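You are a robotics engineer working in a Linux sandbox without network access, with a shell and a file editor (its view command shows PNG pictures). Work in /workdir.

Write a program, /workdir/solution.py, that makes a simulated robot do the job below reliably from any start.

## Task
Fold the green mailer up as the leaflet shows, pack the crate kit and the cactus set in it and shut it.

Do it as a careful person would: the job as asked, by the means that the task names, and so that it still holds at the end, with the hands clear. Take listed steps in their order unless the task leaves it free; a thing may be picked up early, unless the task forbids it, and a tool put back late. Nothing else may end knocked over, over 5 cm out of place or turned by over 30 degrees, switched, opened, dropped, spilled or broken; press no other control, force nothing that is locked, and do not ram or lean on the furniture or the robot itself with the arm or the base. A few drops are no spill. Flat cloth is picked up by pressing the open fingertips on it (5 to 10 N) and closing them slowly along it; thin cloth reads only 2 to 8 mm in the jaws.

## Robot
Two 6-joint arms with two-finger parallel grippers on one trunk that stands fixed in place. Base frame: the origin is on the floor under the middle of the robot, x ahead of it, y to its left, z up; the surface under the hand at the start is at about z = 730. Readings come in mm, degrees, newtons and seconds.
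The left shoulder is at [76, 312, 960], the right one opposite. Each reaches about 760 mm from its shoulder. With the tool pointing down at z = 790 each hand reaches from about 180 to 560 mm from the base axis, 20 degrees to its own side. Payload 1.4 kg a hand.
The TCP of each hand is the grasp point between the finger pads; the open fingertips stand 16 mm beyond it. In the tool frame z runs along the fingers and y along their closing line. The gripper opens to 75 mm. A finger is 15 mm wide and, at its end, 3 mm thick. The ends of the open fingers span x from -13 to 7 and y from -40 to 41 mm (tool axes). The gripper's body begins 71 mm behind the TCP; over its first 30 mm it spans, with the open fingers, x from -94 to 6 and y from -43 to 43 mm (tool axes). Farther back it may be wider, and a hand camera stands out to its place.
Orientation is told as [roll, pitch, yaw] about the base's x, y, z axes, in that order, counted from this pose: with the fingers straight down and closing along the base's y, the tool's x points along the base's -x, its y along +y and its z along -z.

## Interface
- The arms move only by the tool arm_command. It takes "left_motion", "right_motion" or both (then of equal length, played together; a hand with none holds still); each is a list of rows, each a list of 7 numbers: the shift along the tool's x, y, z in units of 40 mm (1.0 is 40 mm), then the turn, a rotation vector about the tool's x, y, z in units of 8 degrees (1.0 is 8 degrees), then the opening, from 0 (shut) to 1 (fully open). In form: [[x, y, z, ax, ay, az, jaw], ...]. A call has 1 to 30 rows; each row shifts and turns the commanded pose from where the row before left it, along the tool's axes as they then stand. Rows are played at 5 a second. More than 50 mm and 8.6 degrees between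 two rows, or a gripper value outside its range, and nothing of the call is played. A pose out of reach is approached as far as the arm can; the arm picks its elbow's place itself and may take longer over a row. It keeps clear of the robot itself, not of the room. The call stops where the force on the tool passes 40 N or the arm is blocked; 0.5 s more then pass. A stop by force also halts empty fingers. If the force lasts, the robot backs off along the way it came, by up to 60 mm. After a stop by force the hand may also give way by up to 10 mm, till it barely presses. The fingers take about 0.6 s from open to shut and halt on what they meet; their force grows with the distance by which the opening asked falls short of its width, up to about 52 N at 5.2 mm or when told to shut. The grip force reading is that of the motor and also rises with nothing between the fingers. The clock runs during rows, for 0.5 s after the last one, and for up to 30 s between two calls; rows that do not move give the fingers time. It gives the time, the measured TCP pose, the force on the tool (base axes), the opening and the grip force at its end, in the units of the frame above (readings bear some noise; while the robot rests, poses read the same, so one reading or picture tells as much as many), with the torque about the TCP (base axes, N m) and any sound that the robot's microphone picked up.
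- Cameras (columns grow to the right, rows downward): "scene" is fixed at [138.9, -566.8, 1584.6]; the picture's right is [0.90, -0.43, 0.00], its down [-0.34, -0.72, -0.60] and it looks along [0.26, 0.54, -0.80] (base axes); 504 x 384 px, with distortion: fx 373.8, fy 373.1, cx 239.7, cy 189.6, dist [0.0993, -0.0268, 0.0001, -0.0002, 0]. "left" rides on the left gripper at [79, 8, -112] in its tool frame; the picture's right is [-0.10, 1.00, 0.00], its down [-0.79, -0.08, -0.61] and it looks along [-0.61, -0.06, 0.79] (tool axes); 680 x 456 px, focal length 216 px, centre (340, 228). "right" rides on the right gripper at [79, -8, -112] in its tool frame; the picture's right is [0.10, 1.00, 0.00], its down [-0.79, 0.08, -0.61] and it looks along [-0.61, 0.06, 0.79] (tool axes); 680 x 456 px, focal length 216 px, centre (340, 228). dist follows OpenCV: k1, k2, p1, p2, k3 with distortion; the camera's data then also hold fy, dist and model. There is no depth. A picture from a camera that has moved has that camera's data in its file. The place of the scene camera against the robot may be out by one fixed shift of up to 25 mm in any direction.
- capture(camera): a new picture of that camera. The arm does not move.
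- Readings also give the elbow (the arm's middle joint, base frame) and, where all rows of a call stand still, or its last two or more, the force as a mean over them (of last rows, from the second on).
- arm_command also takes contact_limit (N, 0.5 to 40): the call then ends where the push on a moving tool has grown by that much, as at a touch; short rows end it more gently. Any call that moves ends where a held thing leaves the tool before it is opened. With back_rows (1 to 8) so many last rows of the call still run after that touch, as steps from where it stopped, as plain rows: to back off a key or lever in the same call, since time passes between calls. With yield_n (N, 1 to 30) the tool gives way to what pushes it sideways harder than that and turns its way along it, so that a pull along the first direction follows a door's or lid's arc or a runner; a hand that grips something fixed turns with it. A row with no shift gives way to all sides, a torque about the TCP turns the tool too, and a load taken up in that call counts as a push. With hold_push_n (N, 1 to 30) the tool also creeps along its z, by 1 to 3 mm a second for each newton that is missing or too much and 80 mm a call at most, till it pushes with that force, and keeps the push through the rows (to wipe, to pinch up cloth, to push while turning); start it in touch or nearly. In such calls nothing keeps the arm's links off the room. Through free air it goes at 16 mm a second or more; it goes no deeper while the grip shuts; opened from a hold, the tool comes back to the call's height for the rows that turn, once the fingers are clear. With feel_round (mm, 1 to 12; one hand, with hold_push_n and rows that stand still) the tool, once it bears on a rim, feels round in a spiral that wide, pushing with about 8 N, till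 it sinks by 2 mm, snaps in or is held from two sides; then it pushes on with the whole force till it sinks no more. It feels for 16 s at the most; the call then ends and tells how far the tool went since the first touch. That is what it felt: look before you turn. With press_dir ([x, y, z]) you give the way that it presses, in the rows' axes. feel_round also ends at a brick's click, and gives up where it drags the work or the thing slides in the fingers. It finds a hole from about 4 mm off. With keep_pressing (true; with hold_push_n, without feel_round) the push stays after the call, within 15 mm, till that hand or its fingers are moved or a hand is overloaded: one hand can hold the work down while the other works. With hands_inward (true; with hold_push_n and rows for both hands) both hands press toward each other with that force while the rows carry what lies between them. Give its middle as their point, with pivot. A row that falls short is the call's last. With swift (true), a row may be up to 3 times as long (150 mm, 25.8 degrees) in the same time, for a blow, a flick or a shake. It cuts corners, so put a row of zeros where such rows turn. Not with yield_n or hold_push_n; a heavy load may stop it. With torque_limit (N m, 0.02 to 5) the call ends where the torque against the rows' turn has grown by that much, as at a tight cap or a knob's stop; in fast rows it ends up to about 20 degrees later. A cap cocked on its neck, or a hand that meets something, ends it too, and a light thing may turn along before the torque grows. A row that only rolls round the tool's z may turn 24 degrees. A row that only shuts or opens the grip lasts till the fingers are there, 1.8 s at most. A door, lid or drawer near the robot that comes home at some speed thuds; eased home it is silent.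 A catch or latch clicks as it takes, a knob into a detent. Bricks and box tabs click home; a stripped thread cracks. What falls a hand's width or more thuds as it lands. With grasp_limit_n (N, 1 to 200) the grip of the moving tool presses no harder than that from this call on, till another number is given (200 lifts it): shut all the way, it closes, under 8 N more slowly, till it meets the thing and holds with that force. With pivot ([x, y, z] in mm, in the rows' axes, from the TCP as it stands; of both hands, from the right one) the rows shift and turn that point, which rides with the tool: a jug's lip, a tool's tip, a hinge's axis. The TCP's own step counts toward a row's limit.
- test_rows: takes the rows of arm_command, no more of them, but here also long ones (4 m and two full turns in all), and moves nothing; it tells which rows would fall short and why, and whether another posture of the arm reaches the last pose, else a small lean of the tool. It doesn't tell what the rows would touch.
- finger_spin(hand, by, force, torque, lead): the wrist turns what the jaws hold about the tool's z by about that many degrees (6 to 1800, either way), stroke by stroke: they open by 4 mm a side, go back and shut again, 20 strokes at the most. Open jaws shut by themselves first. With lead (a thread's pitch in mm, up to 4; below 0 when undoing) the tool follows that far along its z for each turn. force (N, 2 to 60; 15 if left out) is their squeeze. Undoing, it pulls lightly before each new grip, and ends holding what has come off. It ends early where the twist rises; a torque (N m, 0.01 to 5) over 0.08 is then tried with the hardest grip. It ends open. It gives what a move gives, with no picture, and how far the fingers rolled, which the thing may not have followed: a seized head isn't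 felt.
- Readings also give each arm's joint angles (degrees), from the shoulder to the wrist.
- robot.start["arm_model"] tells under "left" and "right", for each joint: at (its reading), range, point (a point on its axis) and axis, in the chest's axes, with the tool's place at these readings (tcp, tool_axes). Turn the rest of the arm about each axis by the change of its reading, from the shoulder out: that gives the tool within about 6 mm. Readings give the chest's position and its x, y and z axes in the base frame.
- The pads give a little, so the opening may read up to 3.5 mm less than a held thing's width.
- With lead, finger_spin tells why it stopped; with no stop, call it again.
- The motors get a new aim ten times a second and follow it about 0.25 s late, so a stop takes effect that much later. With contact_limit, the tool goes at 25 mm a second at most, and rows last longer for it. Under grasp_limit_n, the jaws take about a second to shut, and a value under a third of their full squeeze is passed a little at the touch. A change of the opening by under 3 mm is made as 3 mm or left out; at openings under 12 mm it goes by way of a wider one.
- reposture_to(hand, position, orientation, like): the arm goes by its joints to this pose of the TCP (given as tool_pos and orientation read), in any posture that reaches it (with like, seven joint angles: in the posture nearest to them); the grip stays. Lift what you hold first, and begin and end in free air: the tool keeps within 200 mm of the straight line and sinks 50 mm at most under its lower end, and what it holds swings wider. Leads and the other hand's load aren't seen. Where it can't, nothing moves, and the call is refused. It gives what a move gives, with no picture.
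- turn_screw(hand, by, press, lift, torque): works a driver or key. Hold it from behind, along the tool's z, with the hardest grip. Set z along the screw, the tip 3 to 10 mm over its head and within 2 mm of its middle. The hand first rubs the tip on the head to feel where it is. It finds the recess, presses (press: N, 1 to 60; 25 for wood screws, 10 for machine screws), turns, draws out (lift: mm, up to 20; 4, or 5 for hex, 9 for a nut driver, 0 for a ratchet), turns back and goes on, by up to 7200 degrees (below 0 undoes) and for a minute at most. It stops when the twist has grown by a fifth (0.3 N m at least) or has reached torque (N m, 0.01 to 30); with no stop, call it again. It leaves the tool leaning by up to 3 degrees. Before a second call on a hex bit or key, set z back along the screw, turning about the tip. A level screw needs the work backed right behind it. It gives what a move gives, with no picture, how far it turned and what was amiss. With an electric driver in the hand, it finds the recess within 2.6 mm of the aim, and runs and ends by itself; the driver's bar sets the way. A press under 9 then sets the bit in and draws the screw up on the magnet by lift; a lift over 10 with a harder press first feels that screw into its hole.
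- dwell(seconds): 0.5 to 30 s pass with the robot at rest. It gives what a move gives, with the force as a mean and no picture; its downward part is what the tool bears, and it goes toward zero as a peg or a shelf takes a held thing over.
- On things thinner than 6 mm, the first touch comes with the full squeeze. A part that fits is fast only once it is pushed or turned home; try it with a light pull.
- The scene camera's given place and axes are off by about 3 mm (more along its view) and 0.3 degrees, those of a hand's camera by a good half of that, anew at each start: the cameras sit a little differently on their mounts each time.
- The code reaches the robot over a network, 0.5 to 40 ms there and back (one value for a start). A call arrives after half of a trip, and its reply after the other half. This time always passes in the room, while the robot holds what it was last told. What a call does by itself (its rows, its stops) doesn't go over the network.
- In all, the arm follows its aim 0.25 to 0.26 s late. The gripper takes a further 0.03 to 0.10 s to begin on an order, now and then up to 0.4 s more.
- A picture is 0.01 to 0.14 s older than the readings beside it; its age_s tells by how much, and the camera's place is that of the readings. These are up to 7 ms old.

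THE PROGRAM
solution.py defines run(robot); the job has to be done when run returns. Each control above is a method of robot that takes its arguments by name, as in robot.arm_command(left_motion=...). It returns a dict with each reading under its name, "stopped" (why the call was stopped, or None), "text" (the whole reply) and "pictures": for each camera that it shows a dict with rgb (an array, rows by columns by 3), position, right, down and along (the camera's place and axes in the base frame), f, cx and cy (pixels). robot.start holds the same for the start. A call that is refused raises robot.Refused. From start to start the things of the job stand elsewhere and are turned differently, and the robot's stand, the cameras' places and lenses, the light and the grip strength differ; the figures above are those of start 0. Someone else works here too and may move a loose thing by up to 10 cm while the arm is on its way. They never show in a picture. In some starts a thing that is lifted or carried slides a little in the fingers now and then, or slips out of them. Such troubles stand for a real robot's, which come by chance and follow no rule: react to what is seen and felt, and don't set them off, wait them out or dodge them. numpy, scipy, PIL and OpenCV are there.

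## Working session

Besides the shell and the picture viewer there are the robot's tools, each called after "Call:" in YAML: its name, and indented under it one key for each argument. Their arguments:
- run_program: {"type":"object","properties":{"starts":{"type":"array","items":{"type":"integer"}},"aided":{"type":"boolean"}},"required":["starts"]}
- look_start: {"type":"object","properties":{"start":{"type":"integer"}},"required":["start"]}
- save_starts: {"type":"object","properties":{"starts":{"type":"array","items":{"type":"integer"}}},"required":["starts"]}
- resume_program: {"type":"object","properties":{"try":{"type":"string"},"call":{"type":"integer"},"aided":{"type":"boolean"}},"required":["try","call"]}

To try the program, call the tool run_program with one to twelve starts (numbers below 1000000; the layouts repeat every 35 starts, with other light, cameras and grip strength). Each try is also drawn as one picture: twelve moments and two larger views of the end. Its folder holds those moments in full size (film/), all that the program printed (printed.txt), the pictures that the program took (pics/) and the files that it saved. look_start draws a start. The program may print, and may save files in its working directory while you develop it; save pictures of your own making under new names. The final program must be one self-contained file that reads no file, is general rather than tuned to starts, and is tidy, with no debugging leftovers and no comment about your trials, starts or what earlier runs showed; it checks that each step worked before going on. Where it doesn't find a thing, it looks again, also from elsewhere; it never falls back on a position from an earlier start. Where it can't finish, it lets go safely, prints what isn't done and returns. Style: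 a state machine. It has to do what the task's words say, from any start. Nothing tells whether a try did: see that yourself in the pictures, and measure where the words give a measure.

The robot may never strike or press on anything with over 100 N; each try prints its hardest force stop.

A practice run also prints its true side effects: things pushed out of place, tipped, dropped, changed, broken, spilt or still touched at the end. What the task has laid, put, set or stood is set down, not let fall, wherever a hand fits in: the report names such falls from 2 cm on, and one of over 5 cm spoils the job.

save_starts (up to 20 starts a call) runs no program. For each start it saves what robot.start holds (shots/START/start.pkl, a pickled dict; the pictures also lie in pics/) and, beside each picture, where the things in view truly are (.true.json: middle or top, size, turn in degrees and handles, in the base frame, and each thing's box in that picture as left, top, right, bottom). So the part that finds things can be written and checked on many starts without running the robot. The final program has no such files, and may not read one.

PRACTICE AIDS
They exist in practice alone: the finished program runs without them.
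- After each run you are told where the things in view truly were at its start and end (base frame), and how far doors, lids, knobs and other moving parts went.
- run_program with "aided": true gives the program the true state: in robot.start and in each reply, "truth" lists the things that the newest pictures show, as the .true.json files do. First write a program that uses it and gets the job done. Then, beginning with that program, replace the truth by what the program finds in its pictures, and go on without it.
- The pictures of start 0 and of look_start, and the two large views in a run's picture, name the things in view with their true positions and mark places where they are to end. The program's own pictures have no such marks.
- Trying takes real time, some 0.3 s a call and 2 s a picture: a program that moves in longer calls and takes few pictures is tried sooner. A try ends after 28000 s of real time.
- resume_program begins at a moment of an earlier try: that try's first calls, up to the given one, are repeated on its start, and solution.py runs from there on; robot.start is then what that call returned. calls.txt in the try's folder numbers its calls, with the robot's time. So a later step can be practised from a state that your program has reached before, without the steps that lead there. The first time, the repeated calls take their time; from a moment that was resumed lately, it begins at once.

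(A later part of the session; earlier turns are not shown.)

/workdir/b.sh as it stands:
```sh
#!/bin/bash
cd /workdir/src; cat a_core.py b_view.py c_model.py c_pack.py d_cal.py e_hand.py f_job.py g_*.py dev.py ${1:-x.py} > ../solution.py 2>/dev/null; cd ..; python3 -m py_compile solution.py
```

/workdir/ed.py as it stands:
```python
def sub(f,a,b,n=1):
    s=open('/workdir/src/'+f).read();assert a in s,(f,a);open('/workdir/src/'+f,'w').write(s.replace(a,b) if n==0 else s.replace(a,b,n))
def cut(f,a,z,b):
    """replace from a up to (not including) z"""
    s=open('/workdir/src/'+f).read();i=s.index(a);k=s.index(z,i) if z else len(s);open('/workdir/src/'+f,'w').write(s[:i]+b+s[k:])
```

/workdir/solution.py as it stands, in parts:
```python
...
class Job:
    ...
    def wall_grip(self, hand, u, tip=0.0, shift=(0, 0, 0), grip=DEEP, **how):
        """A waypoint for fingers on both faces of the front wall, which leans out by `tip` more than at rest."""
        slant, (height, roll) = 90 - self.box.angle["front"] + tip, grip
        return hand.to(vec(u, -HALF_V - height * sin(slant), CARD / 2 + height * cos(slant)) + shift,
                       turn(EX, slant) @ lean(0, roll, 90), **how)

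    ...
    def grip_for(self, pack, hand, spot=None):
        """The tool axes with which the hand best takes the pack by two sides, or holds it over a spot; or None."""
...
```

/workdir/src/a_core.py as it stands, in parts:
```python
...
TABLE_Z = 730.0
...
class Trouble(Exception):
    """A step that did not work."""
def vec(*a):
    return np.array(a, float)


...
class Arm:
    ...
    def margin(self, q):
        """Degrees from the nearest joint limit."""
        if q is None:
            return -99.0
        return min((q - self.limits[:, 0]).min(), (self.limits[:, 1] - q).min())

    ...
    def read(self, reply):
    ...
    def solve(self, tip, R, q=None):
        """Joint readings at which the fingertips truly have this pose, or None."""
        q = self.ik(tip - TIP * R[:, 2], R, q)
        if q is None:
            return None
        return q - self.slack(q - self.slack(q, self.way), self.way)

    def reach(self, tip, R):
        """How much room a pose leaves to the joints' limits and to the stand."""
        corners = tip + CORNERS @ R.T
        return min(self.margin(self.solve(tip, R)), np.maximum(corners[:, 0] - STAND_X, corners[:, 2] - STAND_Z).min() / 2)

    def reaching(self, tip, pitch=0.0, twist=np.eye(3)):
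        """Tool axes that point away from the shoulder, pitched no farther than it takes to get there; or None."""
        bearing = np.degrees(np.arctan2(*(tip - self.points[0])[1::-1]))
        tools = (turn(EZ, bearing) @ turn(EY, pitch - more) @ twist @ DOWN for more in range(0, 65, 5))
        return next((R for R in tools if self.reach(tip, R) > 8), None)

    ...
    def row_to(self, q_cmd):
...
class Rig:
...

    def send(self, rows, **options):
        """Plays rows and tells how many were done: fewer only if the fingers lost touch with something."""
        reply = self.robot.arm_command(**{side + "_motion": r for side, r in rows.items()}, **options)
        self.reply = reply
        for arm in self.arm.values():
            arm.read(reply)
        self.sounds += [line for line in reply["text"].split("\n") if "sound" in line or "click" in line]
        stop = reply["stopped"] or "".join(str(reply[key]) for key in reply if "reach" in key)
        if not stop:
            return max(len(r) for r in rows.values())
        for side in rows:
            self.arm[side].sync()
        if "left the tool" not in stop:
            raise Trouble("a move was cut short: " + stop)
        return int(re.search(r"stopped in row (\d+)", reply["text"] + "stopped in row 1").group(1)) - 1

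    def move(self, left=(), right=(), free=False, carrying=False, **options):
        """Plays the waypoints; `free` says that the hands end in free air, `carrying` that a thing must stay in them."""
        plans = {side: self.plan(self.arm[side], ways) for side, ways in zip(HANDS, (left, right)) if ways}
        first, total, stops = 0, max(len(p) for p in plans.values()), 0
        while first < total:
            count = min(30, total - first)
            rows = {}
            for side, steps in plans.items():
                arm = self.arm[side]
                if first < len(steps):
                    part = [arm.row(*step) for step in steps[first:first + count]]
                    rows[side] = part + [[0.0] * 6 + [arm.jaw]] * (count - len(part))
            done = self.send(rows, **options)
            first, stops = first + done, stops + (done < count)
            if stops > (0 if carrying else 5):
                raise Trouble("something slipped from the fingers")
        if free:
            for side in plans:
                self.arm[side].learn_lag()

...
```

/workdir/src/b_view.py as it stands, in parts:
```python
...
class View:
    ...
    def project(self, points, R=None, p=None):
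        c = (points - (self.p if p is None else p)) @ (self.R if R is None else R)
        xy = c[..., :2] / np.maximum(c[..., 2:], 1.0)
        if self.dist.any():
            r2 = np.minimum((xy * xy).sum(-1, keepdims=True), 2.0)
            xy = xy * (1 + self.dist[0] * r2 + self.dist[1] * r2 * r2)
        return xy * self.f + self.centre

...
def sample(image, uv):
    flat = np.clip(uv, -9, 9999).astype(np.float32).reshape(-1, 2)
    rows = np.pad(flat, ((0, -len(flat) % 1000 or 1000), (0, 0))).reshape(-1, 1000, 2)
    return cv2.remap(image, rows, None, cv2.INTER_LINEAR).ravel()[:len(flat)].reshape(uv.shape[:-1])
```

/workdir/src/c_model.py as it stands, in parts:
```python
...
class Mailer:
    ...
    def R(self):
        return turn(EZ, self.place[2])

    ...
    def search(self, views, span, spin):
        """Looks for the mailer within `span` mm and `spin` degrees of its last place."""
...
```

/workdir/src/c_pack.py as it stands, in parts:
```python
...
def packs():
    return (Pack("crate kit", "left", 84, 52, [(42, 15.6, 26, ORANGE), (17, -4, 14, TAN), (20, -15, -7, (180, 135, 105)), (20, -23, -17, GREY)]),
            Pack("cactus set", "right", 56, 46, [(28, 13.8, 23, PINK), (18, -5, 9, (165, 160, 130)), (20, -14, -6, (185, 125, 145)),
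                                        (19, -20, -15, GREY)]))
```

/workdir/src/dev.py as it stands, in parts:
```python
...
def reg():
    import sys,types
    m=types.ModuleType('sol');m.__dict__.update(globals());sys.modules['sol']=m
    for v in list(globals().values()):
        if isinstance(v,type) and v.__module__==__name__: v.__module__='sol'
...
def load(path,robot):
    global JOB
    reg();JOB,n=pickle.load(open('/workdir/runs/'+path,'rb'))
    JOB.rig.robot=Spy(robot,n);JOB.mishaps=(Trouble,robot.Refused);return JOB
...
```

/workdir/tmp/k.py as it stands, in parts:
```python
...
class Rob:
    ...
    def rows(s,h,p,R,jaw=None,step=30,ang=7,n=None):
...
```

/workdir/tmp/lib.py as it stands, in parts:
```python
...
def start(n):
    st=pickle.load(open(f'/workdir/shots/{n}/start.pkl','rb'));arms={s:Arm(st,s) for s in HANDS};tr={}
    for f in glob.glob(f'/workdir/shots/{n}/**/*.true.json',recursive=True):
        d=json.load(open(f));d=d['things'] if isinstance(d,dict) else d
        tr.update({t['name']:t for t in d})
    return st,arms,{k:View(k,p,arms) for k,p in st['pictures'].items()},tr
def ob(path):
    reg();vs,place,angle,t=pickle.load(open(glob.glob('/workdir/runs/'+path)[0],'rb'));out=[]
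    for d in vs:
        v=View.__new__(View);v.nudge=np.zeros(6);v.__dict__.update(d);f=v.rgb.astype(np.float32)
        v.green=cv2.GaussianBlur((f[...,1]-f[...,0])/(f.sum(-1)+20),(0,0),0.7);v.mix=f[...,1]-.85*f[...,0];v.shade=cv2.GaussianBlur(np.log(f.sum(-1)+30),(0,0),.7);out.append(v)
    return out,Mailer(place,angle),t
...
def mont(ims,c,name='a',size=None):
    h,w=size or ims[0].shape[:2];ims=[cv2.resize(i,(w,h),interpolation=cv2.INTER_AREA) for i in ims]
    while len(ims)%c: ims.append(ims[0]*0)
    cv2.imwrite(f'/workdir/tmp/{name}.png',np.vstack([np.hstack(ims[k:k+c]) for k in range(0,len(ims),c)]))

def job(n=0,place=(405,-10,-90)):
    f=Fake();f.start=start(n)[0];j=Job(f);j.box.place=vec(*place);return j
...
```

```bash
cd /workdir && cat tmp/v.py; awk '/^CK s1 /{f=1} /^CK s3/{f=0} f' runs/078_start118/log.txt | cut -c1-200; sed -n 1,8p runs/078_start118/calls.txt | cut -c1-200
```

```text
exec(open('/workdir/tmp/lib.py').read())
ims=[]
for p in sys.argv[1:]:
    vs,m,t=ob(p);m.angle.update(t);m.fit(vs,(),10)
    for v in vs:
        im=draw(v,m,3,2);uv=v.project(m.at(0,0,40))*2
        if v.name!='scene': uv=np.array(im.shape[1::-1])-uv
        k=int(2*v.f[0]*190/np.linalg.norm(v.p-m.at(0,0,40)));ims.append(cv2.getRectSubPix(im,(2*k,2*k),tuple(map(float,uv))))
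mont(ims,min(3,len(ims)),size=(500,500))
CK s1 clear the way call 44 t 68 22:49 cpu 7
46 pack crat [0.81, 0.74] [507.8  73.5 299. ] [519.0, 83.0, 738.0] -59.00
50 pack cact [0.82, 0.52] [ 499.3 -319.2  135.5] [518.0, -307.0, 738.0] 137.00
CK s2 slide the blank into place call 52 t 83 22:50 cpu 8
54 stroke right 0 [ 0. -0.  0.] [ 368.5 -114.1  733. ] [416.7 -38.1 733. ] [409.2 -43.3 729.4]
57 moved 0.98 [425.7 -28.  129.3]  ::  |435,-17,131
58 stroke right 0 [  0. -10.   0.] [405.4 -52.5 734. ] [455.7  20.1 734. ] [439.    6.1 730.8]
61 moved 0.97 [451.   18.9 120. ]  ::  |459,30,122
63 stroke right 1 [  0. -20.   0.] [ 485.7 -170.7  732.1] [585.3 -82.6 732.1] [ 552.4 -110.4  731.4]
66 moved 0.99 [450.9  52.8 132.6]  ::  |457,63,134
68 stroke right 1 [  0. -30.  45.] [ 526.1 -124.7  733. ] [604. -17. 733.] [ 540.6 -105.9  729.4]
71 moved 0.98 [433.8  82.8 142.5]  ::  |439,93,144
75 stroke left 0 [ 0. -0.  0.] [420.1  84.6 733. ] [450.6  45.8 733. ] [422.9  67.4 732.3]
78 moved 0.98 [429.3  71.  144.7]  ::  |437,84,146
80 stroke left 1 [  0. -30. -45.] [540.  -86.8 733. ] [593.7  34.9 733. ] [586.7  22.5 730.1]
83 moved 0.99 [413.1 100.3 170.4]  ::  |417,111,172
84 stroke left 0 [ 0. -0.  0.] [405.4 101.8 733. ] [429.5  56.5 733. ] [420.6  59.7 729.9]
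87 moved 0.98 [416.2  67.  176.7]  ::  |423,78,178
89 anchor left [-0.6  0.1 -0.8  3.3  0.4 -0.6]
91 stroke right 2 [ 0. 10.  0.] [ 315.8 -141.3  731. ] [ 449.2 -160.1  731. ] [ 448.9 -163.1  728.4]
94 moved 0.95 [423.5  64.5 205.4]  ::  |429,76,-153
   # 98 ['heard: thud']
98 stroke left 3 [ 0. -0.  0.] [526. 185. 730.] [388.  164.7 730. ] [394.8 170.3 728.3]
101 moved 1.00 [367.3  18.3 226.4]  ::  |376,28,-132
105 stroke right 2 [  0. -20.   0.] [ 461.3 -192.9  732.1] [ 561.9 -103.3  732.1] [ 546.7 -116.8  729.6]
108 moved 0.96 [370.3  33.1 247.8]  ::  |377,41,-111
112 stroke left 1 [ 0. -0.  0.] [498.6 176.9 730. ] [376.3 201.9 730. ] [387.9 203.4 728.2]
115 moved 0.99 [332.   19.6 268.6]  ::  |340,29,-90
116 stroke left 0 [ 0. -0.  0.] [332.9  24.4 733. ] [369.2   4.4 733. ] [361.8   7.1 730.8]
119 moved 0.98 [354.4   3.5 270.1]  ::  |363,12,-88
1 2.2 s arm_command
2 2.2 s capture
3 7.1 s arm_command
4 7.1 s capture
5 8.9 s arm_command
6 8.9 s capture
7 11.4 s arm_command
8 11.4 s capture
```

```bash
cd /workdir && python3 - <<'E'
import json,glob,pickle
for n in range(35):
    tr={}
    for f in glob.glob(f'shots/{n}/**/*.true.json',recursive=True):
        d=json.load(open(f));d=d['things'] if isinstance(d,dict) else d
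        tr.update({t['name']:t for t in d})
    f=lambda k:'(%4d,%4d,%4d)'%(*tr[k]['centre'][:2],tr[k]['yaw']) if k in tr else '-'
    print(n,f('green mailer'),f('crate kit'),f('cactus set'))
E
cat > tmp/p1.py <<'E'
exec(open('/workdir/tmp/lib.py').read())
ims=[]
for p in ('078_start118/ob_046.pkl','078_start118/ob_050.pkl','078_start119/ob_046.pkl','078_start125/ob_050.pkl'):
    vs,m,t=ob(p);v=vs[0]
    g=np.stack(np.meshgrid(np.arange(900,100,-2.),np.arange(500,-500,-2.),[TABLE_Z],indexing='ij'),-1)[:,:,0]
    uv=v.project(g);im=np.stack([sample(v.rgb[...,c].astype(np.float32),uv) for c in (2,1,0)],-1)
    im=(255*(im/255)**.7).astype(np.uint8)
    for x in range(200,900,100): cv2.line(im,(0,(900-x)//2),(500,(900-x)//2),(0,255,255),1);cv2.putText(im,str(x),(0,(900-x)//2),0,.4,(0,255,255))
    for y in range(-400,500,200): cv2.line(im,((500-y)//2,0),((500-y)//2,400),(0,255,255),1)
    ims.append(im)
mont(ims,2)
E
python3 tmp/p1.py
```

```text
0 ( 398,  28,-102) ( 585, 206,-118) ( 526,-179,-158)
1 ( 361,  -5,-125) ( 568, 200, -90) ( 481,-277, 135)
2 ( 443,  26,-115) ( 622, 243,  77) ( 684,-174, -35)
3 ( 449, -58, -84) ( 608, 138,  19) ( 638,-236, 127)
4 ( 452, -44, -61) ( 653, 164, 130) ( 657,-172, 145)
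5 ( 412, -54,-120) ( 555, 184, -76) ( 547,-283,  68)
6 ( 443, -99, -96) ( 440, 183, -35) ( 578,-343, -81)
7 ( 442, 100, -95) ( 583, 282,  94) ( 508,-162, -85)
8 ( 391, -53, -84) ( 632, 112, -25) ( 614,-187, -83)
9 ( 449,-135, -58) ( 593, 117,-174) ( 641,-234,-157)
10 ( 444, -80, -71) ( 647, 142,-100) ( 683,-336, -42)
11 ( 293,  33,-122) ( 509, 171,  69) ( 426,-194, 145)
12 ( 406, 101,-117) ( 637, 270, -64) ( 568,-182,  94)
13 ( 400, -78, 134) ( 519,  83, -59) ( 518,-307, 137)
14 ( 493, -40,  68) ( 666, 205, -74) ( 659,-141,  91)
15 ( 427,  21, -83) ( 537, 230,-137) ( 555,-182, -70)
16 ( 411,  11, -76) ( 570, 222,-178) ( 568,-193,-172)
17 ( 341, -25, -77) ( 565, 171,  52) ( 531,-179, -28)
18 ( 440,  29, -99) ( 577, 248, 100) ( 637,-172,  64)
19 ( 299, -12, -99) ( 488, 153,  -3) ( 467,-278,  51)
20 ( 442,  99,-106) ( 644, 243,  33) ( 553,-125, -32)
21 ( 418, 107,-109) ( 601, 269, -19) ( 461,-168, -22)
22 ( 345,  -1, -64) ( 581, 203,-126) ( 460,-235,-122)
23 ( 424,-139, -90) ( 615,  75,-151) ( 581,-321, -12)
24 ( 364, -79,-121) ( 576,  78,  38) ( 508,-313, -12)
25 ( 423,  25,-101) ( 629, 183, 130) ( 503,-256,  67)
26 ( 336,-109, -97) ( 513, 135,  -6) ( 548,-271, 165)
27 ( 484, -73, -99) ( 679, 102, -72) ( 666,-272, 115)
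28 ( 347, -73,-106) ( 595, 110,   3) ( 608,-281, -20)
29 ( 391,  10,-104) ( 567, 199,  80) ( 598,-213,  21)
30 ( 325,  86,-118) ( 525, 231,-117) ( 413,-152, 164)
31 ( 473,  62, -75) ( 626, 297,  90) ( 695,-102,  46)
32 ( 409,  -1,-105) ( 604, 239, -54) ( 657,-204, -27)
33 ( 395, -97,-110) ( 612,  54,  92) ( 549,-311,  84)
34 ( 372,  53, -61) ( 451, 270,-177) ( 582,-120,-104)
```

View /workdir/tmp/a.png

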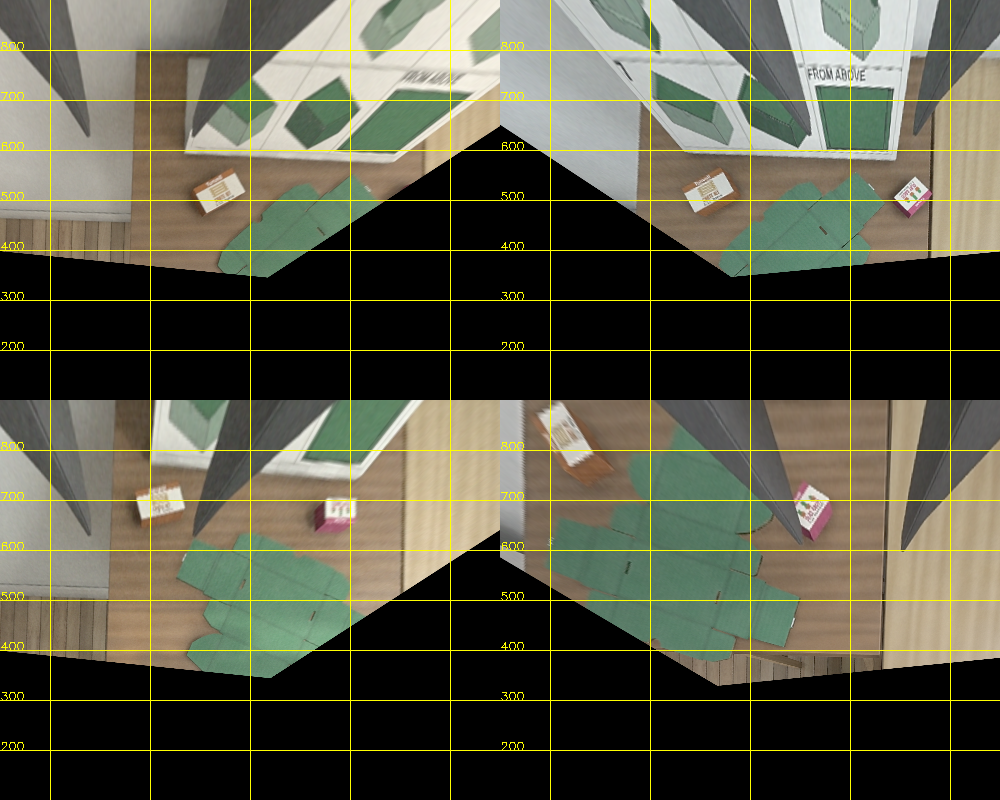

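```bash
cd /workdir && cat > tmp/p2.py <<'E'
exec(open('/workdir/tmp/lib.py').read())
reg()
for s in (106,113,107,109):
    j,n=pickle.load(open(f'/workdir/runs/078_start{s}/ck_s4.pkl','rb'));h=j.left;a=h.arm
    j.box.place=j.flat_place.copy();print(s,j.flat_place,j.box.angle['front'],a.cal[:6])
    for tip,sh in ((0,(0,0,0)),(29,(0,-15,70)),(17,(0,0,0))):
        w=j.wall_grip(h,25,tip,sh);q=a.solve(w.tip,w.R);print('  ',q,round(a.margin(q)),round(a.reach(w.tip,w.R)))
print(a.limits.T)
E
python3 tmp/p2.py; sed -n 108,118p runs/078_start106/calls.txt; cat src/dry_dev.py | head -40; grep -n "joints allow" -r runs/0[0-6]*/log.txt | head -3 | cut -c1-400
```

```text
106 [365.   0. -90.] 80.1664857496255 [-0.8 -0.1 -0.   0.7  1.1 -2.3]
   [ 49.1  25.5 125.8   4.2  81.4 -39.9] 49 26
   [ 67.2   9.4 144.3 -13.9 111.5 -37.1] 31 2
   [ 57.8  23.7 139.1 -17.7  97.4 -38.6] 36 3
113 [365.   0. -90.] 81.67091234473463 [-0.4 -0.5  0.7 -0.8 -0.8 -3.8]
   [ 48.   26.5 123.9   7.5  82.  -38.5] 51 28
   [ 66.    9.5 142.9 -10.5 111.8 -35.4] 32 4
   [ 56.6  24.  137.6 -14.2  97.8 -37. ] 37 5
107 [382.7   0.  -90. ] 81.25345181906418 [ 0.8 -0.2  0.1 -0.3  0.8 -0.1]
   [ 44.8  28.  121.6   8.3  79.9 -44.2] 53 36
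   [ 61.7  10.7 142.3 -12.3 108.5 -41.9] 33 3
   [ 52.8  25.1 136.  -14.4  95.1 -43. ] 39 13
109 [391.3   0.  -90. ] 81.9693348137639 [-0.  -0.4  0.7 -1.4 -2.6 -2.1]
   [ 44.2  29.4 118.7  10.9  82.3 -43.3] 56 41
   [ 60.5  11.4 140.5 -10.9 110.1 -41.1] 35 7
   [ 52.   26.  133.7 -12.2  97.1 -42.2] 41 18
[[-148.  -88.    2.  -88.    2. -118.]
 [ 173.  118.  175.   88.  178.  118.]]
108 215.2 s capture
109 223.4 s arm_command
110 224.9 s arm_command
111 227.3 s arm_command
112 233.2 s arm_command
113 234.9 s arm_command
114 237.0 s arm_command
115 238.8 s arm_command
116 239.7 s arm_command
117 241.4 s arm_command
118 243.9 s arm_command
def hand_spheres(gap,sg):
    o=[]
    for t in np.linspace(0,1,6):
        for s in(-1,1):
            for k in(0,.5,1): o.append([-(78*t-2)*k*(t>0),s*(gap/2*(1-t)+(10+gap*.25)*t+2),12-78*t,4+7*t])
    for a in np.linspace(-79,-9,4):
        for b in np.linspace(-28,28,4): o.append([a,b,-86,16])
    for z in np.linspace(-110,-150,3): o.append([-44,0,z,33])
    for t in np.linspace(0,1,8): o.append([82*t-44*(1-t),8*sg*t,-116*t-125*(1-t),8 if t<1 else 16])
    return np.array(o)
def bodies(a,q,j):
    t=np.linspace(0,1,7)[:,None];cap=lambda a,b,r:np.c_[a+(b-a)*t,np.full(7,r)]
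    p,R,Q,A=a.chain(q);rad=unit(Q[4]-Q[5]-A[5]*((Q[4]-Q[5])@A[5]));ax=A[4]*np.sign(A[4]@rad);T=lambda *v:p+R@vec(*v)
    P=np.vstack([cap(Q[2],Q[3],38),cap(Q[3],Q[3],55),cap(Q[4]-ax*24,Q[4]+ax*21,38),cap(Q[5]-R[:,2]*6,Q[5]-R[:,2]*40,35),cap(T(-44,0,-100),T(-44,0,-130),35),cap(T(-57,0,-86),T(-20,0,-86),41),cap(T(-44,0,-140),T(85,8*a.sign,-125),20)])
    p,R=a.fk(q+a.cal[:6]);h=hand_spheres(j*75,a.sign);return P,np.c_[h[:,:3]@R.T+p,h[:,3]]
GRID=np.mgrid[-208:209:6,-104:254:6].reshape(2,-1).T+.1
GR={n:np.c_[GRID[p.holds(GRID)],np.full(p.holds(GRID).sum(),1.5)] for n,p in PANELS.items()}
def cloud(box):
    f=box.frames();return np.vstack([GR[n]@f[n][0].T+f[n][1] for n in PANELS]),sum([[n]*len(GR[n]) for n in PANELS],[])
def clear(rig,cl):
    B=[bodies(a,a.q,a.jaw) for a in rig.arm.values()];P=[b[0] for b in B];S=[b[1] for b in B]
    D=lambda X:np.linalg.norm(X[0][:,None,:3]-X[1][None,:,:3],axis=2)-X[0][:,3:]-X[1][:,3]
    d=D(P);d[28:,28:]=99
    X=np.vstack([s[12:] for s in S]+[p[:28] for p in P]);e=np.linalg.norm(X[:,None,:3]-cl[0],axis=2)-X[:,3:]
    k=np.unravel_index(e.argmin(),e.shape);Y=np.vstack(S+[p[14:] for p in P])
    plank=(np.linalg.norm(np.maximum(np.c_[Y[:,0]-150,np.abs(Y[:,2]-835)-15],0),axis=1)-Y[:,3]).min()
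    return [d.min(),D(S).min(),min((s[36:,2]-s[36:,3]).min() for s in S)-730,min(a.margin(a.q) for a in rig.arm.values()),plank,e.min()],cl[1][k[1]]+'/'+('L','R','arm','arm')[k[0]//(len(S[0])-12)]+str(k[0]%(len(S[0])-12)+12)
def dry_move(self,left=(),right=(),free=False,**o):
    import traceback
    plans={s:self.plan(self.arm[s],w) for s,w in zip(HANDS,(left,right)) if w};m=[];nm=[];cl=cloud(JOB.box)
    for k in range(max(len(p) for p in plans.values())):
        for s,p in plans.items():
            if k<len(p): a=self.arm[s];a.row(*p[k]);a.q=a.q_aim;a.gap=max(6,a.jaw*75 or JOB.__dict__[s].gap)
        c,n=clear(self,cl);m.append(c);nm.append(n)
    m=np.array(m);n=nm[m[:,5].argmin()];m=m.min(0)
    bad=[f'{k} {x:.0f}' for k,x,l in zip(('arms','hands','table','joint','plank',n),m,(25,10,5,4,10,3)) if x<l]
    if bad: print('  tight',bad,[f'{f.name}:{f.line[:40]}' for f in traceback.extract_stack()[1:-1] if f.name not in('go','move','run')][-2:])
```

```bash
cd /workdir && awk '/^CK s4/{f=1} f' runs/078_start119/log.txt | grep -v anchor | cut -c1-210 | head -90
```

```text
CK s4 fold the back wall call 147 t 333 22:56 cpu 33
151 took l:(27,-54,28) e(3,-0,-1) F(-1,1,0) g2 :: F=80 |390,12,-87
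159 up r:(67,49,112) e(5,2,-5) F(3,3,-1) g2 l:(16,-1,4) e(-3,2,-2) F(2,-4,19) g75 :: B=84 lid=5 Rw=4 |388,-7,-87
163 lid l:(15,45,163) e(-1,-0,-3) F(2,-2,-0) g2 :: B=66 lid=7 |377,-4,-89 tilt 15
172 held l:(12,-70,77) e(-3,0,2) F(-1,0,3) g2 :: B=139 lid=12 Lbe=-6 |397,-1,-89 tilt 1
179 seen lrs 0.96 [414.7 -15.9 -90.1] F~79 B~80 lid~3 ::  |402,-3,-88
CK s5 fold the right back ear call 179 t 428 23:00 cpu 38
181 lid l:(25,52,141) e(-1,-2,-1) F(3,-4,3) g2 :: B=87 lid=2 Lbe=-1 |403,-3,-88
183 seen r 0.92 [412.4 -15.5 -90.1] B~86 ::  |403,-3,-88
192 157 r:(54,29,14) e(3,-1,-3) F(1,-1,2) g0 :: Rbe=148 |401,-3,-88
202 seen lrs 0.96 [414.1 -15.4 -90.2] F~79 B~80 Rbe~93 ::  |401,-3,-88
CK s6 fold the left back ear call 202 t 485 23:02 cpu 42
204 lid r:(27,53,141) e(1,-1,-2) F(-0,-0,4) g2 :: Rbe=88 |401,-2,-89
206 seen l 0.82 [414.1 -15.4 -90.6] B~86 Rbe~93 ::  |401,-2,-89
215 157 l:(53,30,15) e(1,1,-0) F(1,-2,0) g0 :: Lbe=149 |399,-3,-89
225 seen lrs 0.96 [412.3 -15.8 -90.5] F~79 B~80 Lbe~85 ::  |399,-3,-89
CK s7 fold the left front ear call 225 t 541 23:04 cpu 46
228 took r:(39,-53,29) e(-0,1,0) F(-0,-1,0) g2 :: F=79 B=80 Lbe=89 |403,-3,-89
231 seen l 0.92 [413.5 -18.4 -90.7] B~79 Rbe~93 :: F=86 |400,-4,-89
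241 144 l:(58,-27,18) e(2,-3,-1) F(1,-0,-1) g0 :: Lfe=144 |402,-5,-90
251 seen lrs 0.97 [414.1 -18.1 -91.6] F~81 B~78 Lfe~82 Rbe~93 :: Lfe=86 |402,-5,-90
CK s8 fold the right front ear call 251 t 597 23:06 cpu 49
253 seen r 0.88 [412.4 -17.9 -91.4] Rbe~93 :: F=82 |402,-5,-90
256 took r:(12,-52,30) e(-2,2,1) F(0,0,1) g2 :: F=80 |404,-4,-90
263 seen lrs 0.96 [418.   -4.5 -90.8]  ::  |406,9,-89
268 took l:(38,-51,30) e(-3,1,2) F(-1,-0,1) g2 :: B=79 |407,9,-89
271 seen r 0.92 [416.   -2.3 -90.5] B~76 Rbe~93 :: F=86 |406,9,-89
280 144 r:(57,-27,17) e(1,-3,-2) F(0,2,-1) g0 :: Rfe=148 |407,10,-88
290 seen lrs 0.98 [419.6  -4.1 -90.1] F~81 B~76 Rfe~83 :: Rfe=88 |407,10,-88
CK s9 raise the right side call 290 t 672 23:09 cpu 54
292 lid l:(27,54,140) e(1,-2,-2) F(-0,1,2) g2 :: F=82 B=86 |407,10,-88
294 seen r 0.88 [417.7  -2.9 -89.7] B~85 Rfe~83 Rbe~93 ::  |407,10,-88
304 raised r:(115,-4,102) e(3,-1,-3) F(2,-2,-2) g0 l:(32,62,141) e(7,4,-2) F(3,2,5) g2 :: Ro=65 Rt=8 Ri=7 |413,17,-87
314 seen lrs 0.96 [423.9   0.8 -87.7] F~81 B~80 Rfe~83 Ro~32 :: Ro=31 Rt=1 Ri=1 |410,15,-86
CK s10 roll the right side call 314 t 724 23:11 cpu 58
317 took l:(39,-54,42) e(-0,0,-1) F(-1,1,-0) g2 :: B=81 |411,15,-86
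320 up r:(98,-3,105) e(4,-1,-4) F(1,-0,-0) g0 l:(40,-52,41) e(3,1,-1) F(1,-2,8) g2 :: F=86 Ro=80 Rt=5 Ri=4 |410,14,-86
321 seen r 0.95 [421.1   2.2 -87.8] B~79 Rfe~83 Rbe~93 Ro~80 ::  |410,14,-86
322 over r:(51,2,31) e(-0,5,5) F(3,-3,4) g37 l:(39,-51,41) e(3,1,-1) F(1,-1,6) g2 :: Rbe=91 Ro=89 Rt=85 Ri=55 |410,14,-86
324 shut r:(76,4,24) e(1,7,5) F(-1,2,1) g8 :: Ro=90 Rt=61 Ri=119 |411,15,-86
   # 325 ['heard: click']
325 rocked r:(78,0,19) e(2,3,1) F(-1,2,12) g9 :: B=87 Rt=80 Ri=100 |411,15,-86
334 seen lrs 0.91 [423.3   0.1 -87.6] F~88 B~86 Rt~84 Ri~96 ::  |410,14,-86
CK s11 raise the left side call 334 t 773 23:13 cpu 61
336 lid r:(25,55,142) e(0,-1,-0) F(-2,2,6) g2 :: F=88 |411,15,-86 tilt 1
338 seen l 0.84 [427.3   1.3 -87.8] B~86 Rt~84 ::  |411,15,-86 tilt 1
347 raised l:(116,-4,103) e(3,0,-2) F(2,-1,-1) g0 r:(28,60,142) e(3,1,-1) F(1,1,6) g2 :: B=90 Lo=66 Lt=7 Li=6 |419,12,-86 tilt 5
357 seen lrs 0.87 [432.   -1.6 -88.2] F~88 B~89 Lo~33 Rt~84 Ri~96 :: Lo=33 Lt=1 Li=1 |419,12,-87
CK s12 roll the left side call 357 t 822 23:15 cpu 65
360 took r:(39,-49,43) e(1,2,-1) F(1,-1,1) g3 ::  |422,12,-87
363 up l:(98,-3,106) e(3,-1,-3) F(1,-2,-1) g0 r:(40,-51,42) e(1,-0,-2) F(-0,2,5) g3 :: Lfe=88 Lo=80 Lt=5 Li=4 |422,11,-87 tilt 3
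364 seen l 0.80 [434.   -3.5 -89.1] B~91 Lfe~82 Lo~81 Rt~84 Ri~96 ::  |422,11,-87 tilt 3
365 over l:(50,2,33) e(-2,5,7) F(2,-3,2) g36 r:(39,-53,41) e(1,0,-2) F(-1,1,5) g3 :: Lo=88 Lt=98 Li=40 |422,11,-87 tilt 1
367 shut l:(74,5,27) e(-1,7,7) F(-2,2,3) g8 :: Lfe=90 Lo=90 Lt=61 Li=119 |423,11,-88 tilt 1
   # 368 ['heard: click']
368 rocked l:(75,3,23) e(-0,6,5) F(-1,1,14) g9 :: F=87 Lt=83 Li=98 |423,10,-88
377 seen lrs 0.90 [434.2  -3.2 -89.4] F~88 B~88 Rt~84 Ri~96 ::  |421,11,-87
CK s13 pack the crate kit call 377 t 871 23:17 cpu 69
379 seen r 0.88 [432.1  -2.1 -88.9] Rt~84 Ri~96 :: F=89 |421,11,-87
381 took r:(15,-49,29) e(0,1,-0) F(1,-1,2) g2 ::  |422,11,-87
388 seen lrs 0.87 [417.3  -1.8 -90.6] Rt~84 Ri~96 ::  |405,12,-89
390 pack crat [0.83, 0.77] [665.9 182.7 103.7] [666.0, 205.0, 738.0] -74.00
392 pulled l:(215,99,-0) e(3,-20,-21) F(-1,3,1) g30 ::  |405,12,-89
394 pack crat [0.55, 0.47] [519.  212.  103.7] [703.0, 118.0, 738.0] -69.00
396 pack crat [0.58, 0.52] [519.  212.  103.7] [703.0, 118.0, 738.0] -69.00
400 pack crat [0.8, 0.65] [700.5  85.9 109.5] [703.0, 118.0, 738.0] -69.00
404 pulled l:(151,150,0) e(2,-16,-21) F(-2,4,1) g29 ::  |405,12,-89
406 pack crat [0.33, -0.17] [568.6 147.3 109.5] [706.0, 121.0, 738.0] -69.00
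408 pack crat [0.57, 0.53] [568.6 147.3 109.5] [706.0, 121.0, 738.0] -69.00
412 pack crat [0.51, 0.48] [568.6 147.3 109.5] [706.0, 121.0, 738.0] -69.00
416 pack crat [0.38, 0.34] [568.6 147.3 109.5] [706.0, 121.0, 738.0] -69.00
420 pack crat [0.49, 0.49] [568.6 147.3 109.5] [706.0, 121.0, 738.0] -69.00
MISHAP the crate kit is not in sight ['stow', 'take']
CK r422 RETRY the crate kit is not in sight call 422 t 958 23:19 cpu 76
425 seen lrs 0.87 [417.6  -1.8 -90.7] Rt~84 Ri~96 ::  |405,12,-89
427 pack crat [0.58, 0.53] [568.6 147.3 109.5] [706.0, 121.0, 738.0] -69.00
431 pack crat [0.51, 0.49] [568.6 147.3 109.5] [706.0, 121.0, 738.0] -69.00
435 pack crat [0.37, 0.34] [568.6 147.3 109.5] [706.0, 121.0, 738.0] -69.00
439 pack crat [0.49, 0.46] [568.6 147.3 109.5] [706.0, 121.0, 738.0] -69.00
MISHAP the crate kit is not in sight ['stow', 'take']
CK r441 RETRY the crate kit is not in sight call 441 t 984 23:20 cpu 79
444 seen lrs 0.87 [417.5  -1.8 -90.7] Rt~84 Ri~96 ::  |405,12,-89
446 pack crat [0.58, 0.52] [568.6 147.3 109.5] [706.0, 121.0, 738.0] -69.00
450 pack crat [0.51, 0.48] [568.6 147.3 109.5] [706.0, 121.0, 738.0] -69.00
454 pack crat [0.39, 0.33] [568.6 147.3 109.5] [706.0, 121.0, 738.0] -69.00
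458 pack crat [0.49, 0.46] [568.6 147.3 109.5] [706.0, 121.0, 738.0] -69.00
MISHAP the crate kit is not in sight ['stow', 'take']
CK r460 RETRY the crate kit is not in sight call 460 t 1010 23:20 cpu 83
463 seen lrs 0.87 [417.6  -1.9 -90.6] Rt~84 Ri~96 ::  |405,12,-89
465 pack crat [0.57, 0.52] [568.6 147.3 109.5] [706.0, 121.0, 738.0] -69.00
```

```bash
cd /workdir && awk '/^CK s10/{f=1} f' runs/078_start107/log.txt | grep -v anchor | cut -c1-210 | head -30; echo;  awk '/^CK s5/{f=1} f' runs/078_start118/log.txt | grep -v anchor | cut -c1-210 | head -24
```

```text
CK s10 roll the right side call 261 t 578 23:07 cpu 43
264 took l:(39,-53,44) e(0,3,1) F(-1,-0,1) g2 :: F=80 B=80 |411,1,-89
267 up r:(98,-1,107) e(2,1,-2) F(1,0,-2) g0 l:(41,-52,42) e(3,-1,-2) F(-0,-1,7) g2 :: F=86 Rfe=88 Ro=80 Rt=5 Ri=4 |409,2,-89
268 seen r 0.95 [403.1  -1.4 -89.8] B~78 Lfe~82 Rfe~79 Ro~80 ::  |409,2,-89
269 over r:(52,2,31) e(-0,4,5) F(2,-2,3) g34 l:(39,-53,42) e(3,-1,-1) F(0,-1,7) g2 :: Ro=89 Rt=80 Ri=64 |409,2,-89
271 shut r:(74,3,25) e(0,6,6) F(-1,2,1) g8 :: Rfe=90 Rt=61 Ri=119 |410,3,-89
272 rocked r:(75,-1,20) e(-1,2,2) F(-1,1,13) g9 :: Rt=78 Ri=102 |410,3,-89
274 shut r:(75,-2,21) e(1,2,1) F(-0,1,2) g9 :: Rt=61 Ri=119 |409,2,-89
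275 rocked r:(75,-7,13) e(-0,-4,-5) F(-1,1,14) g9 :: Rt=78 Ri=103 |409,2,-89
277 shut r:(75,-2,21) e(1,1,1) F(-1,1,0) g9 :: Rt=61 Ri=119 |409,2,-89
   # 278 ['right hand out of reach, approached as far as the arm can: row 11 (row 11: the arm would meet the other arm; short by 5.0 mm and 1.0 degrees)']
MISHAP a move was cut short: row 11 (row 11: the arm would meet the other arm; short by 5.0 mm and 1.0 degrees) ['roll_side', 'lock_tab']
   # 280 ['stopped in row 2 (right hand): the force on the tool passed its limit at 40 N (the readings are from after the stop); the commanded pose is now the me']
CK r292 RETRY a move was cut short: row 11 (row 11: the arm would meet the other arm; short by 5.0 mm and 1.0 degrees) call 292 t 648 23:11 cpu 45
295 seen lrs 0.93 [404.6  11.4 -92.3] F~82 B~79 Lfe~82 Rfe~79 Ro~86 Rt~70 Ri~52 :: Lfe=70 Rt=73 Ri=106 |407,15,-92
297 took l:(40,-52,43) e(0,1,-0) F(0,-1,1) g2 :: F=83 |412,16,-91
299 up r:(67,-3,65) e(-1,0,-0) F(2,-1,-1) g73 l:(41,-51,42) e(4,1,-1) F(0,-1,7) g2 :: F=85 |412,16,-91
300 seen r 0.89 [404.7  11.8 -91.9] B~78 Lfe~82 Rfe~79 Ro~90 Ri~52 ::  |412,16,-91
301 over r:(51,-2,27) e(-0,0,0) F(1,-1,0) g36 l:(41,-52,42) e(4,1,-1) F(1,-1,7) g2 ::  |412,16,-91
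303 shut r:(75,-3,19) e(1,-0,-1) F(-0,0,0) g8 :: Rt=60 Ri=120 |412,16,-91
304 rocked r:(75,-8,13) e(-1,-5,-5) F(-3,1,10) g9 :: Rt=76 Ri=105 |411,16,-91
306 shut r:(74,-1,20) e(1,2,0) F(-1,2,-1) g9 :: Rt=61 Ri=119 |411,16,-91
307 rocked r:(75,-6,11) e(-1,-3,-7) F(-3,3,12) g9 :: Rt=76 Ri=105 |411,16,-91
   # 308 ['stopped in row 3 (right hand): the force on the tool passed its limit at 40 N (the readings are from after the stop); the commanded pose is now the me']
MISHAP a move was cut short: stopped in row 3 (right hand): the force on the tool passed its limit at 40 N (the readings are from after the stop); the comman ['roll_side', 'lock_tab']
CK r322 RETRY a move was cut short: stopped in row 3 (right hand): the force on the tool passed its limit at 40 N (the readings are from after the stop); the commanded pose is now the measured one call 322 t 70
325 seen lrs 0.92 [405.7  11.8 -93.9] F~83 B~79 Lfe~82 Rfe~79 Ro~86 Rt~70 Ri~52 :: Rt=74 |408,16,-93
330 took l:(41,-56,42) e(1,-4,-1) F(-1,-1,-1) g2 :: F=83 |408,16,-93
332 up r:(68,-2,66) e(1,-0,-0) F(1,-1,-1) g72 l:(40,-54,41) e(3,-1,-2) F(1,-1,8) g2 :: F=86 |408,15,-93
333 seen r 0.87 [401.9  11.  -93.7] B~78 Lfe~82 Rfe~79 Ro~90 Ri~52 ::  |408,15,-93

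CK s5 fold the right back ear call 199 t 459 23:01 cpu 38
201 lid l:(26,54,142) e(1,-1,-1) F(1,-0,4) g2 :: B=86 lid=2 Lbe=-1 |410,-5,-88
203 seen r 0.77 [400.9 -14.1 -89.3] B~85 Rfe~0 ::  |410,-5,-88
212 157 r:(52,30,18) e(1,-0,1) F(1,-1,1) g0 :: Rbe=157 |409,-5,-88
222 seen lrs 0.86 [403.1 -14.8 -89.5] F~94 B~81 Lfe~0 Rfe~0 Rbe~95 :: Rbe=94 |409,-5,-88
CK s6 fold the left back ear call 222 t 516 23:03 cpu 41
224 lid r:(26,53,141) e(0,-1,-1) F(1,-2,3) g2 ::  |410,-5,-88
226 seen l 0.80 [402.1 -14.8 -89.9] B~86 Lfe~0 Rfe~0 ::  |410,-5,-88
235 157 l:(51,31,16) e(-1,1,-0) F(0,-1,1) g0 :: Lbe=160 |408,-5,-88
245 seen lrs 0.85 [403.  -16.3 -89.6] F~94 B~81 Lfe~0 Lbe~94 Rfe~0 ::  |409,-5,-88
CK s7 fold the left front ear call 245 t 573 23:05 cpu 45
247 took r:(40,-47,29) e(0,-1,-1) F(-0,-1,2) g2 :: F=94 B=80 Lbe=96 |413,-5,-88
250 seen l 0.87 [403.7 -16.1 -89.6] B~79 Lfe~0 Rfe~0 :: F=86 |413,-5,-88
261 144 l:(59,-31,16) e(3,-6,-3) F(-1,-0,-1) g0 :: Lfe=-42 |413,-5,-88
271 seen lrs 0.87 [407.1 -15.4 -89.8] F~84 B~80 Lfe~86 Rfe~0 ::  |413,-5,-88
CK s8 fold the right front ear call 271 t 629 23:07 cpu 48
274 took l:(41,-52,28) e(1,-1,-2) F(1,1,-0) g2 ::  |416,-5,-88
277 seen r 0.87 [404.9 -14.3 -89.8] B~78 Lfe~86 Rfe~0 ::  |415,-5,-88
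288 144 r:(58,-29,17) e(2,-4,-2) F(0,0,-1) g0 :: Rfe=-42 |415,-6,-88
298 seen lrs 0.85 [408.6 -16.  -89.7] F~85 B~79 Lfe~86 Rfe~7 ::  |415,-6,-88
CK r298 RETRY the card does not stay folded call 298 t 686 23:09 cpu 52
300 took l:(38,-49,30) e(-2,2,0) F(-0,-0,0) g2 :: B=79 |421,-5,-88
303 seen r 0.86 [410.3 -14.  -89.6] B~77 Lfe~86 Rfe~7 ::  |420,-5,-88
315 144 r:(58,-28,18) e(2,-3,-1) F(-0,2,-0) g0 ::  |420,-5,-88
```

```bash
cd /workdir && cat > tmp/p1.py <<'E'
exec(open('/workdir/tmp/lib.py').read())
ims=[]
for n in (6,9,23,24,26,33,10,27,11,19,30,34):
    st,arms,vs,tr=start(n);v=vs['scene']
    g=np.stack(np.meshgrid(np.arange(850,100,-2.5),np.arange(450,-450,-2.5),[TABLE_Z],indexing='ij'),-1)[:,:,0]
    uv=v.project(g);im=np.stack([sample(v.rgb[...,c].astype(np.float32),uv) for c in (2,1,0)],-1)
    im=(255*(im/255)**.55).astype(np.uint8)
    for x in range(200,900,200): k=int((850-x)/2.5);cv2.line(im,(0,k),(30,k),(0,255,255),1);cv2.putText(im,str(x),(0,k),0,.4,(0,255,255))
    for y in (200,0,-200): k=int((450-y)/2.5);cv2.line(im,(k,0),(k,400),(0,255,255),1)
    cv2.putText(im,str(n),(310,25),0,.8,(0,0,255),2)
    ims.append(im)
mont(ims,4)
E
python3 tmp/p1.py
```

```text
(no output)
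```

View /workdir/tmp/a.png

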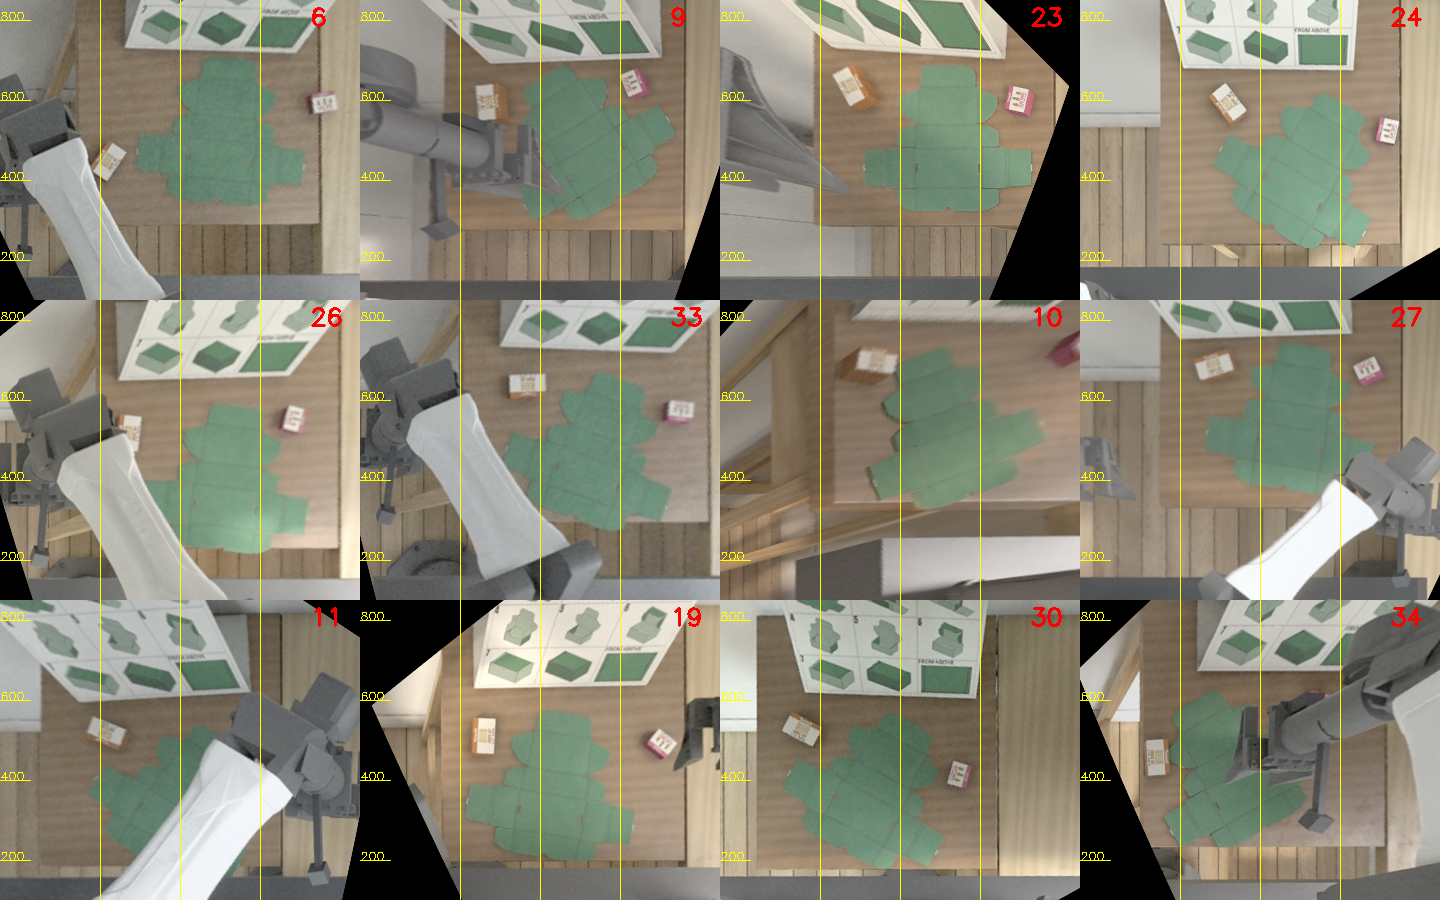

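```bash
cd /workdir && cat > tmp/p2.py <<'E'
exec(open('/workdir/tmp/lib.py').read())
j=job(0);h=j.left;a=h.arm
for p in ((600,100),(650,100),(680,100),(700,100),(730,100),(760,100),(700,0),(700,250),(740,300),(650,-50)):
    t=vec(*p,747);R=a.reaching(t,-10);print(p,None if R is None else round(np.degrees(np.arccos(-R[2,2]))), end=' | ')
    P=j.packs[0];P.level=730;n=0
    for yaw in range(0,180,10):
        P.place=vec(*p,yaw);n+=j.grip_for(P,h) is not None
    print('grips',n,'of 18')
for p in ((480,170),(520,170),(560,170),(590,170),(560,120),(560,260),(600,260)):
    print(p,''.join('x' if (P.__setattr__('place',vec(*p,yaw)) or j.grip_for(P,h)) is not None else '.' for yaw in range(0,180,10)))
E
python3 tmp/p2.py
```

```text
(600, 100) 20 | grips 0 of 18
(650, 100) 30 | grips 0 of 18
(680, 100) 40 | grips 0 of 18
(700, 100) 45 | grips 0 of 18
(730, 100) 50 | grips 0 of 18
(760, 100) 60 | grips 0 of 18
(700, 0) 55 | grips 0 of 18
(700, 250) 35 | grips 0 of 18
(740, 300) 45 | grips 0 of 18
(650, -50) 45 | grips 0 of 18
(480, 170) xxxxxxxxxxxxxxxxxx
(520, 170) xxxxxxxxxxxxxxxxxx
(560, 170) xxxxxxx..xxxxxxxxx
(590, 170) xxxxx......xxxxxxx
(560, 120) xxxxxx...xxxxxxxxx
(560, 260) xxxxxxxxxxxxxxxxxx
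(600, 260) xxxxxx......xxxxxx
```

```bash
cd /workdir && cat > tmp/e1.py <<'E'
from ed import *
# --- rig: stops and shortfalls
cut('a_core.py','    def send(self, rows, **options):','    def move(self','''    def send(self, rows, **options):
        """Plays rows and tells how many were done: fewer only if the fingers lost touch with something."""
        reply = self.take_in(self.robot.arm_command(**{side + "_motion": r for side, r in rows.items()}, **options))
        stop = reply["stopped"]
        if not stop:
            if any(float(x) > 7 for pair in re.findall(r"short by ([\\d.]+) mm and ([\\d.]+)", reply["text"]) for x in pair):
                raise Trouble("a pose is out of reach")
            return max(len(r) for r in rows.values())
        for arm in self.arm.values():  # a stop resets the commanded poses of both arms
            arm.cmd = arm.read_pose
        if "left the tool" not in stop:
            raise Trouble("a move was cut short: " + stop)
        self.send({side: [arm.row_to(arm.q_cmd if side not in rows else arm.q) for _ in range(3)] for side, arm in self.arm.items()})
        return int(re.search(r"stopped in row (\\d+)", reply["text"] + "stopped in row 1").group(1)) - 1

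    def take_in(self, reply):
        self.reply = reply
        self.clicks += len(re.findall(r"heard:.*click", reply["text"]))
        for arm in self.arm.values():
            arm.read(reply)
        return reply

''')
E
grep -h "#" runs/07[38]*/log.txt | sed -e 's/^ *# [0-9]* //' -e 's/[0-9.]\+/N/g' | cut -c1-170 | sort | uniq -c | sort -rn | head -30; grep -rn "sounds" src/*.py | cut -c1-150
```

```text
     93 ['stops so far: N, the hardest at N N']
     23 ["right hand out of reach, approached as far as the arm can: row N (row N: the arm would meet the robot's body; short by N mm and N degrees)"]
      7 ["left hand out of reach, approached as far as the arm can: row N (row N: the arm would meet the robot's body; short by N mm and N degrees)"]
      5 ['stopped in row N (right hand): the force on the tool passed its limit at N N (the readings are from after the stop); the commanded pose is now the me']
      4 ['right hand out of reach, approached as far as the arm can: row N (row N: the arm would meet the other arm; short by N mm and N degrees)']
      4 ['heard: click']
      2 ['heard: crack']
      2 ["left hand out of reach, approached as far as the arm can: row N (row N: the arm can't take that pose from this posture; short by N mm and N degree"]
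      1 ['stops so far: N, the hardest at N N', 'stopped in row N (right hand): the force on the tool passed its limit at N N (the readings are from after the stop); the commande
      1 ['stopped in row N (right hand): the held thing left the tool; the commanded pose is now the measured one']
      1 ['stopped in row N (right hand): the arm was blocked (hand on something outside); the commanded pose is now the measured one']
      1 ['stopped in row N (left hand): the force on the tool passed its limit at N N (the readings are from after the stop); the commanded pose is now the me']
      1 ['heard: thud']
src/a_core.py:284:        self.sounds = []
src/a_core.py:327:        self.sounds += [line for line in reply["text"].split("\n") if "sound" in line or "click" in line]
src/g_4.py:85:        heard = len(self.rig.sounds)
src/g_4.py:93:            clicked = any("click" in sound for sound in self.rig.sounds[heard:])
```

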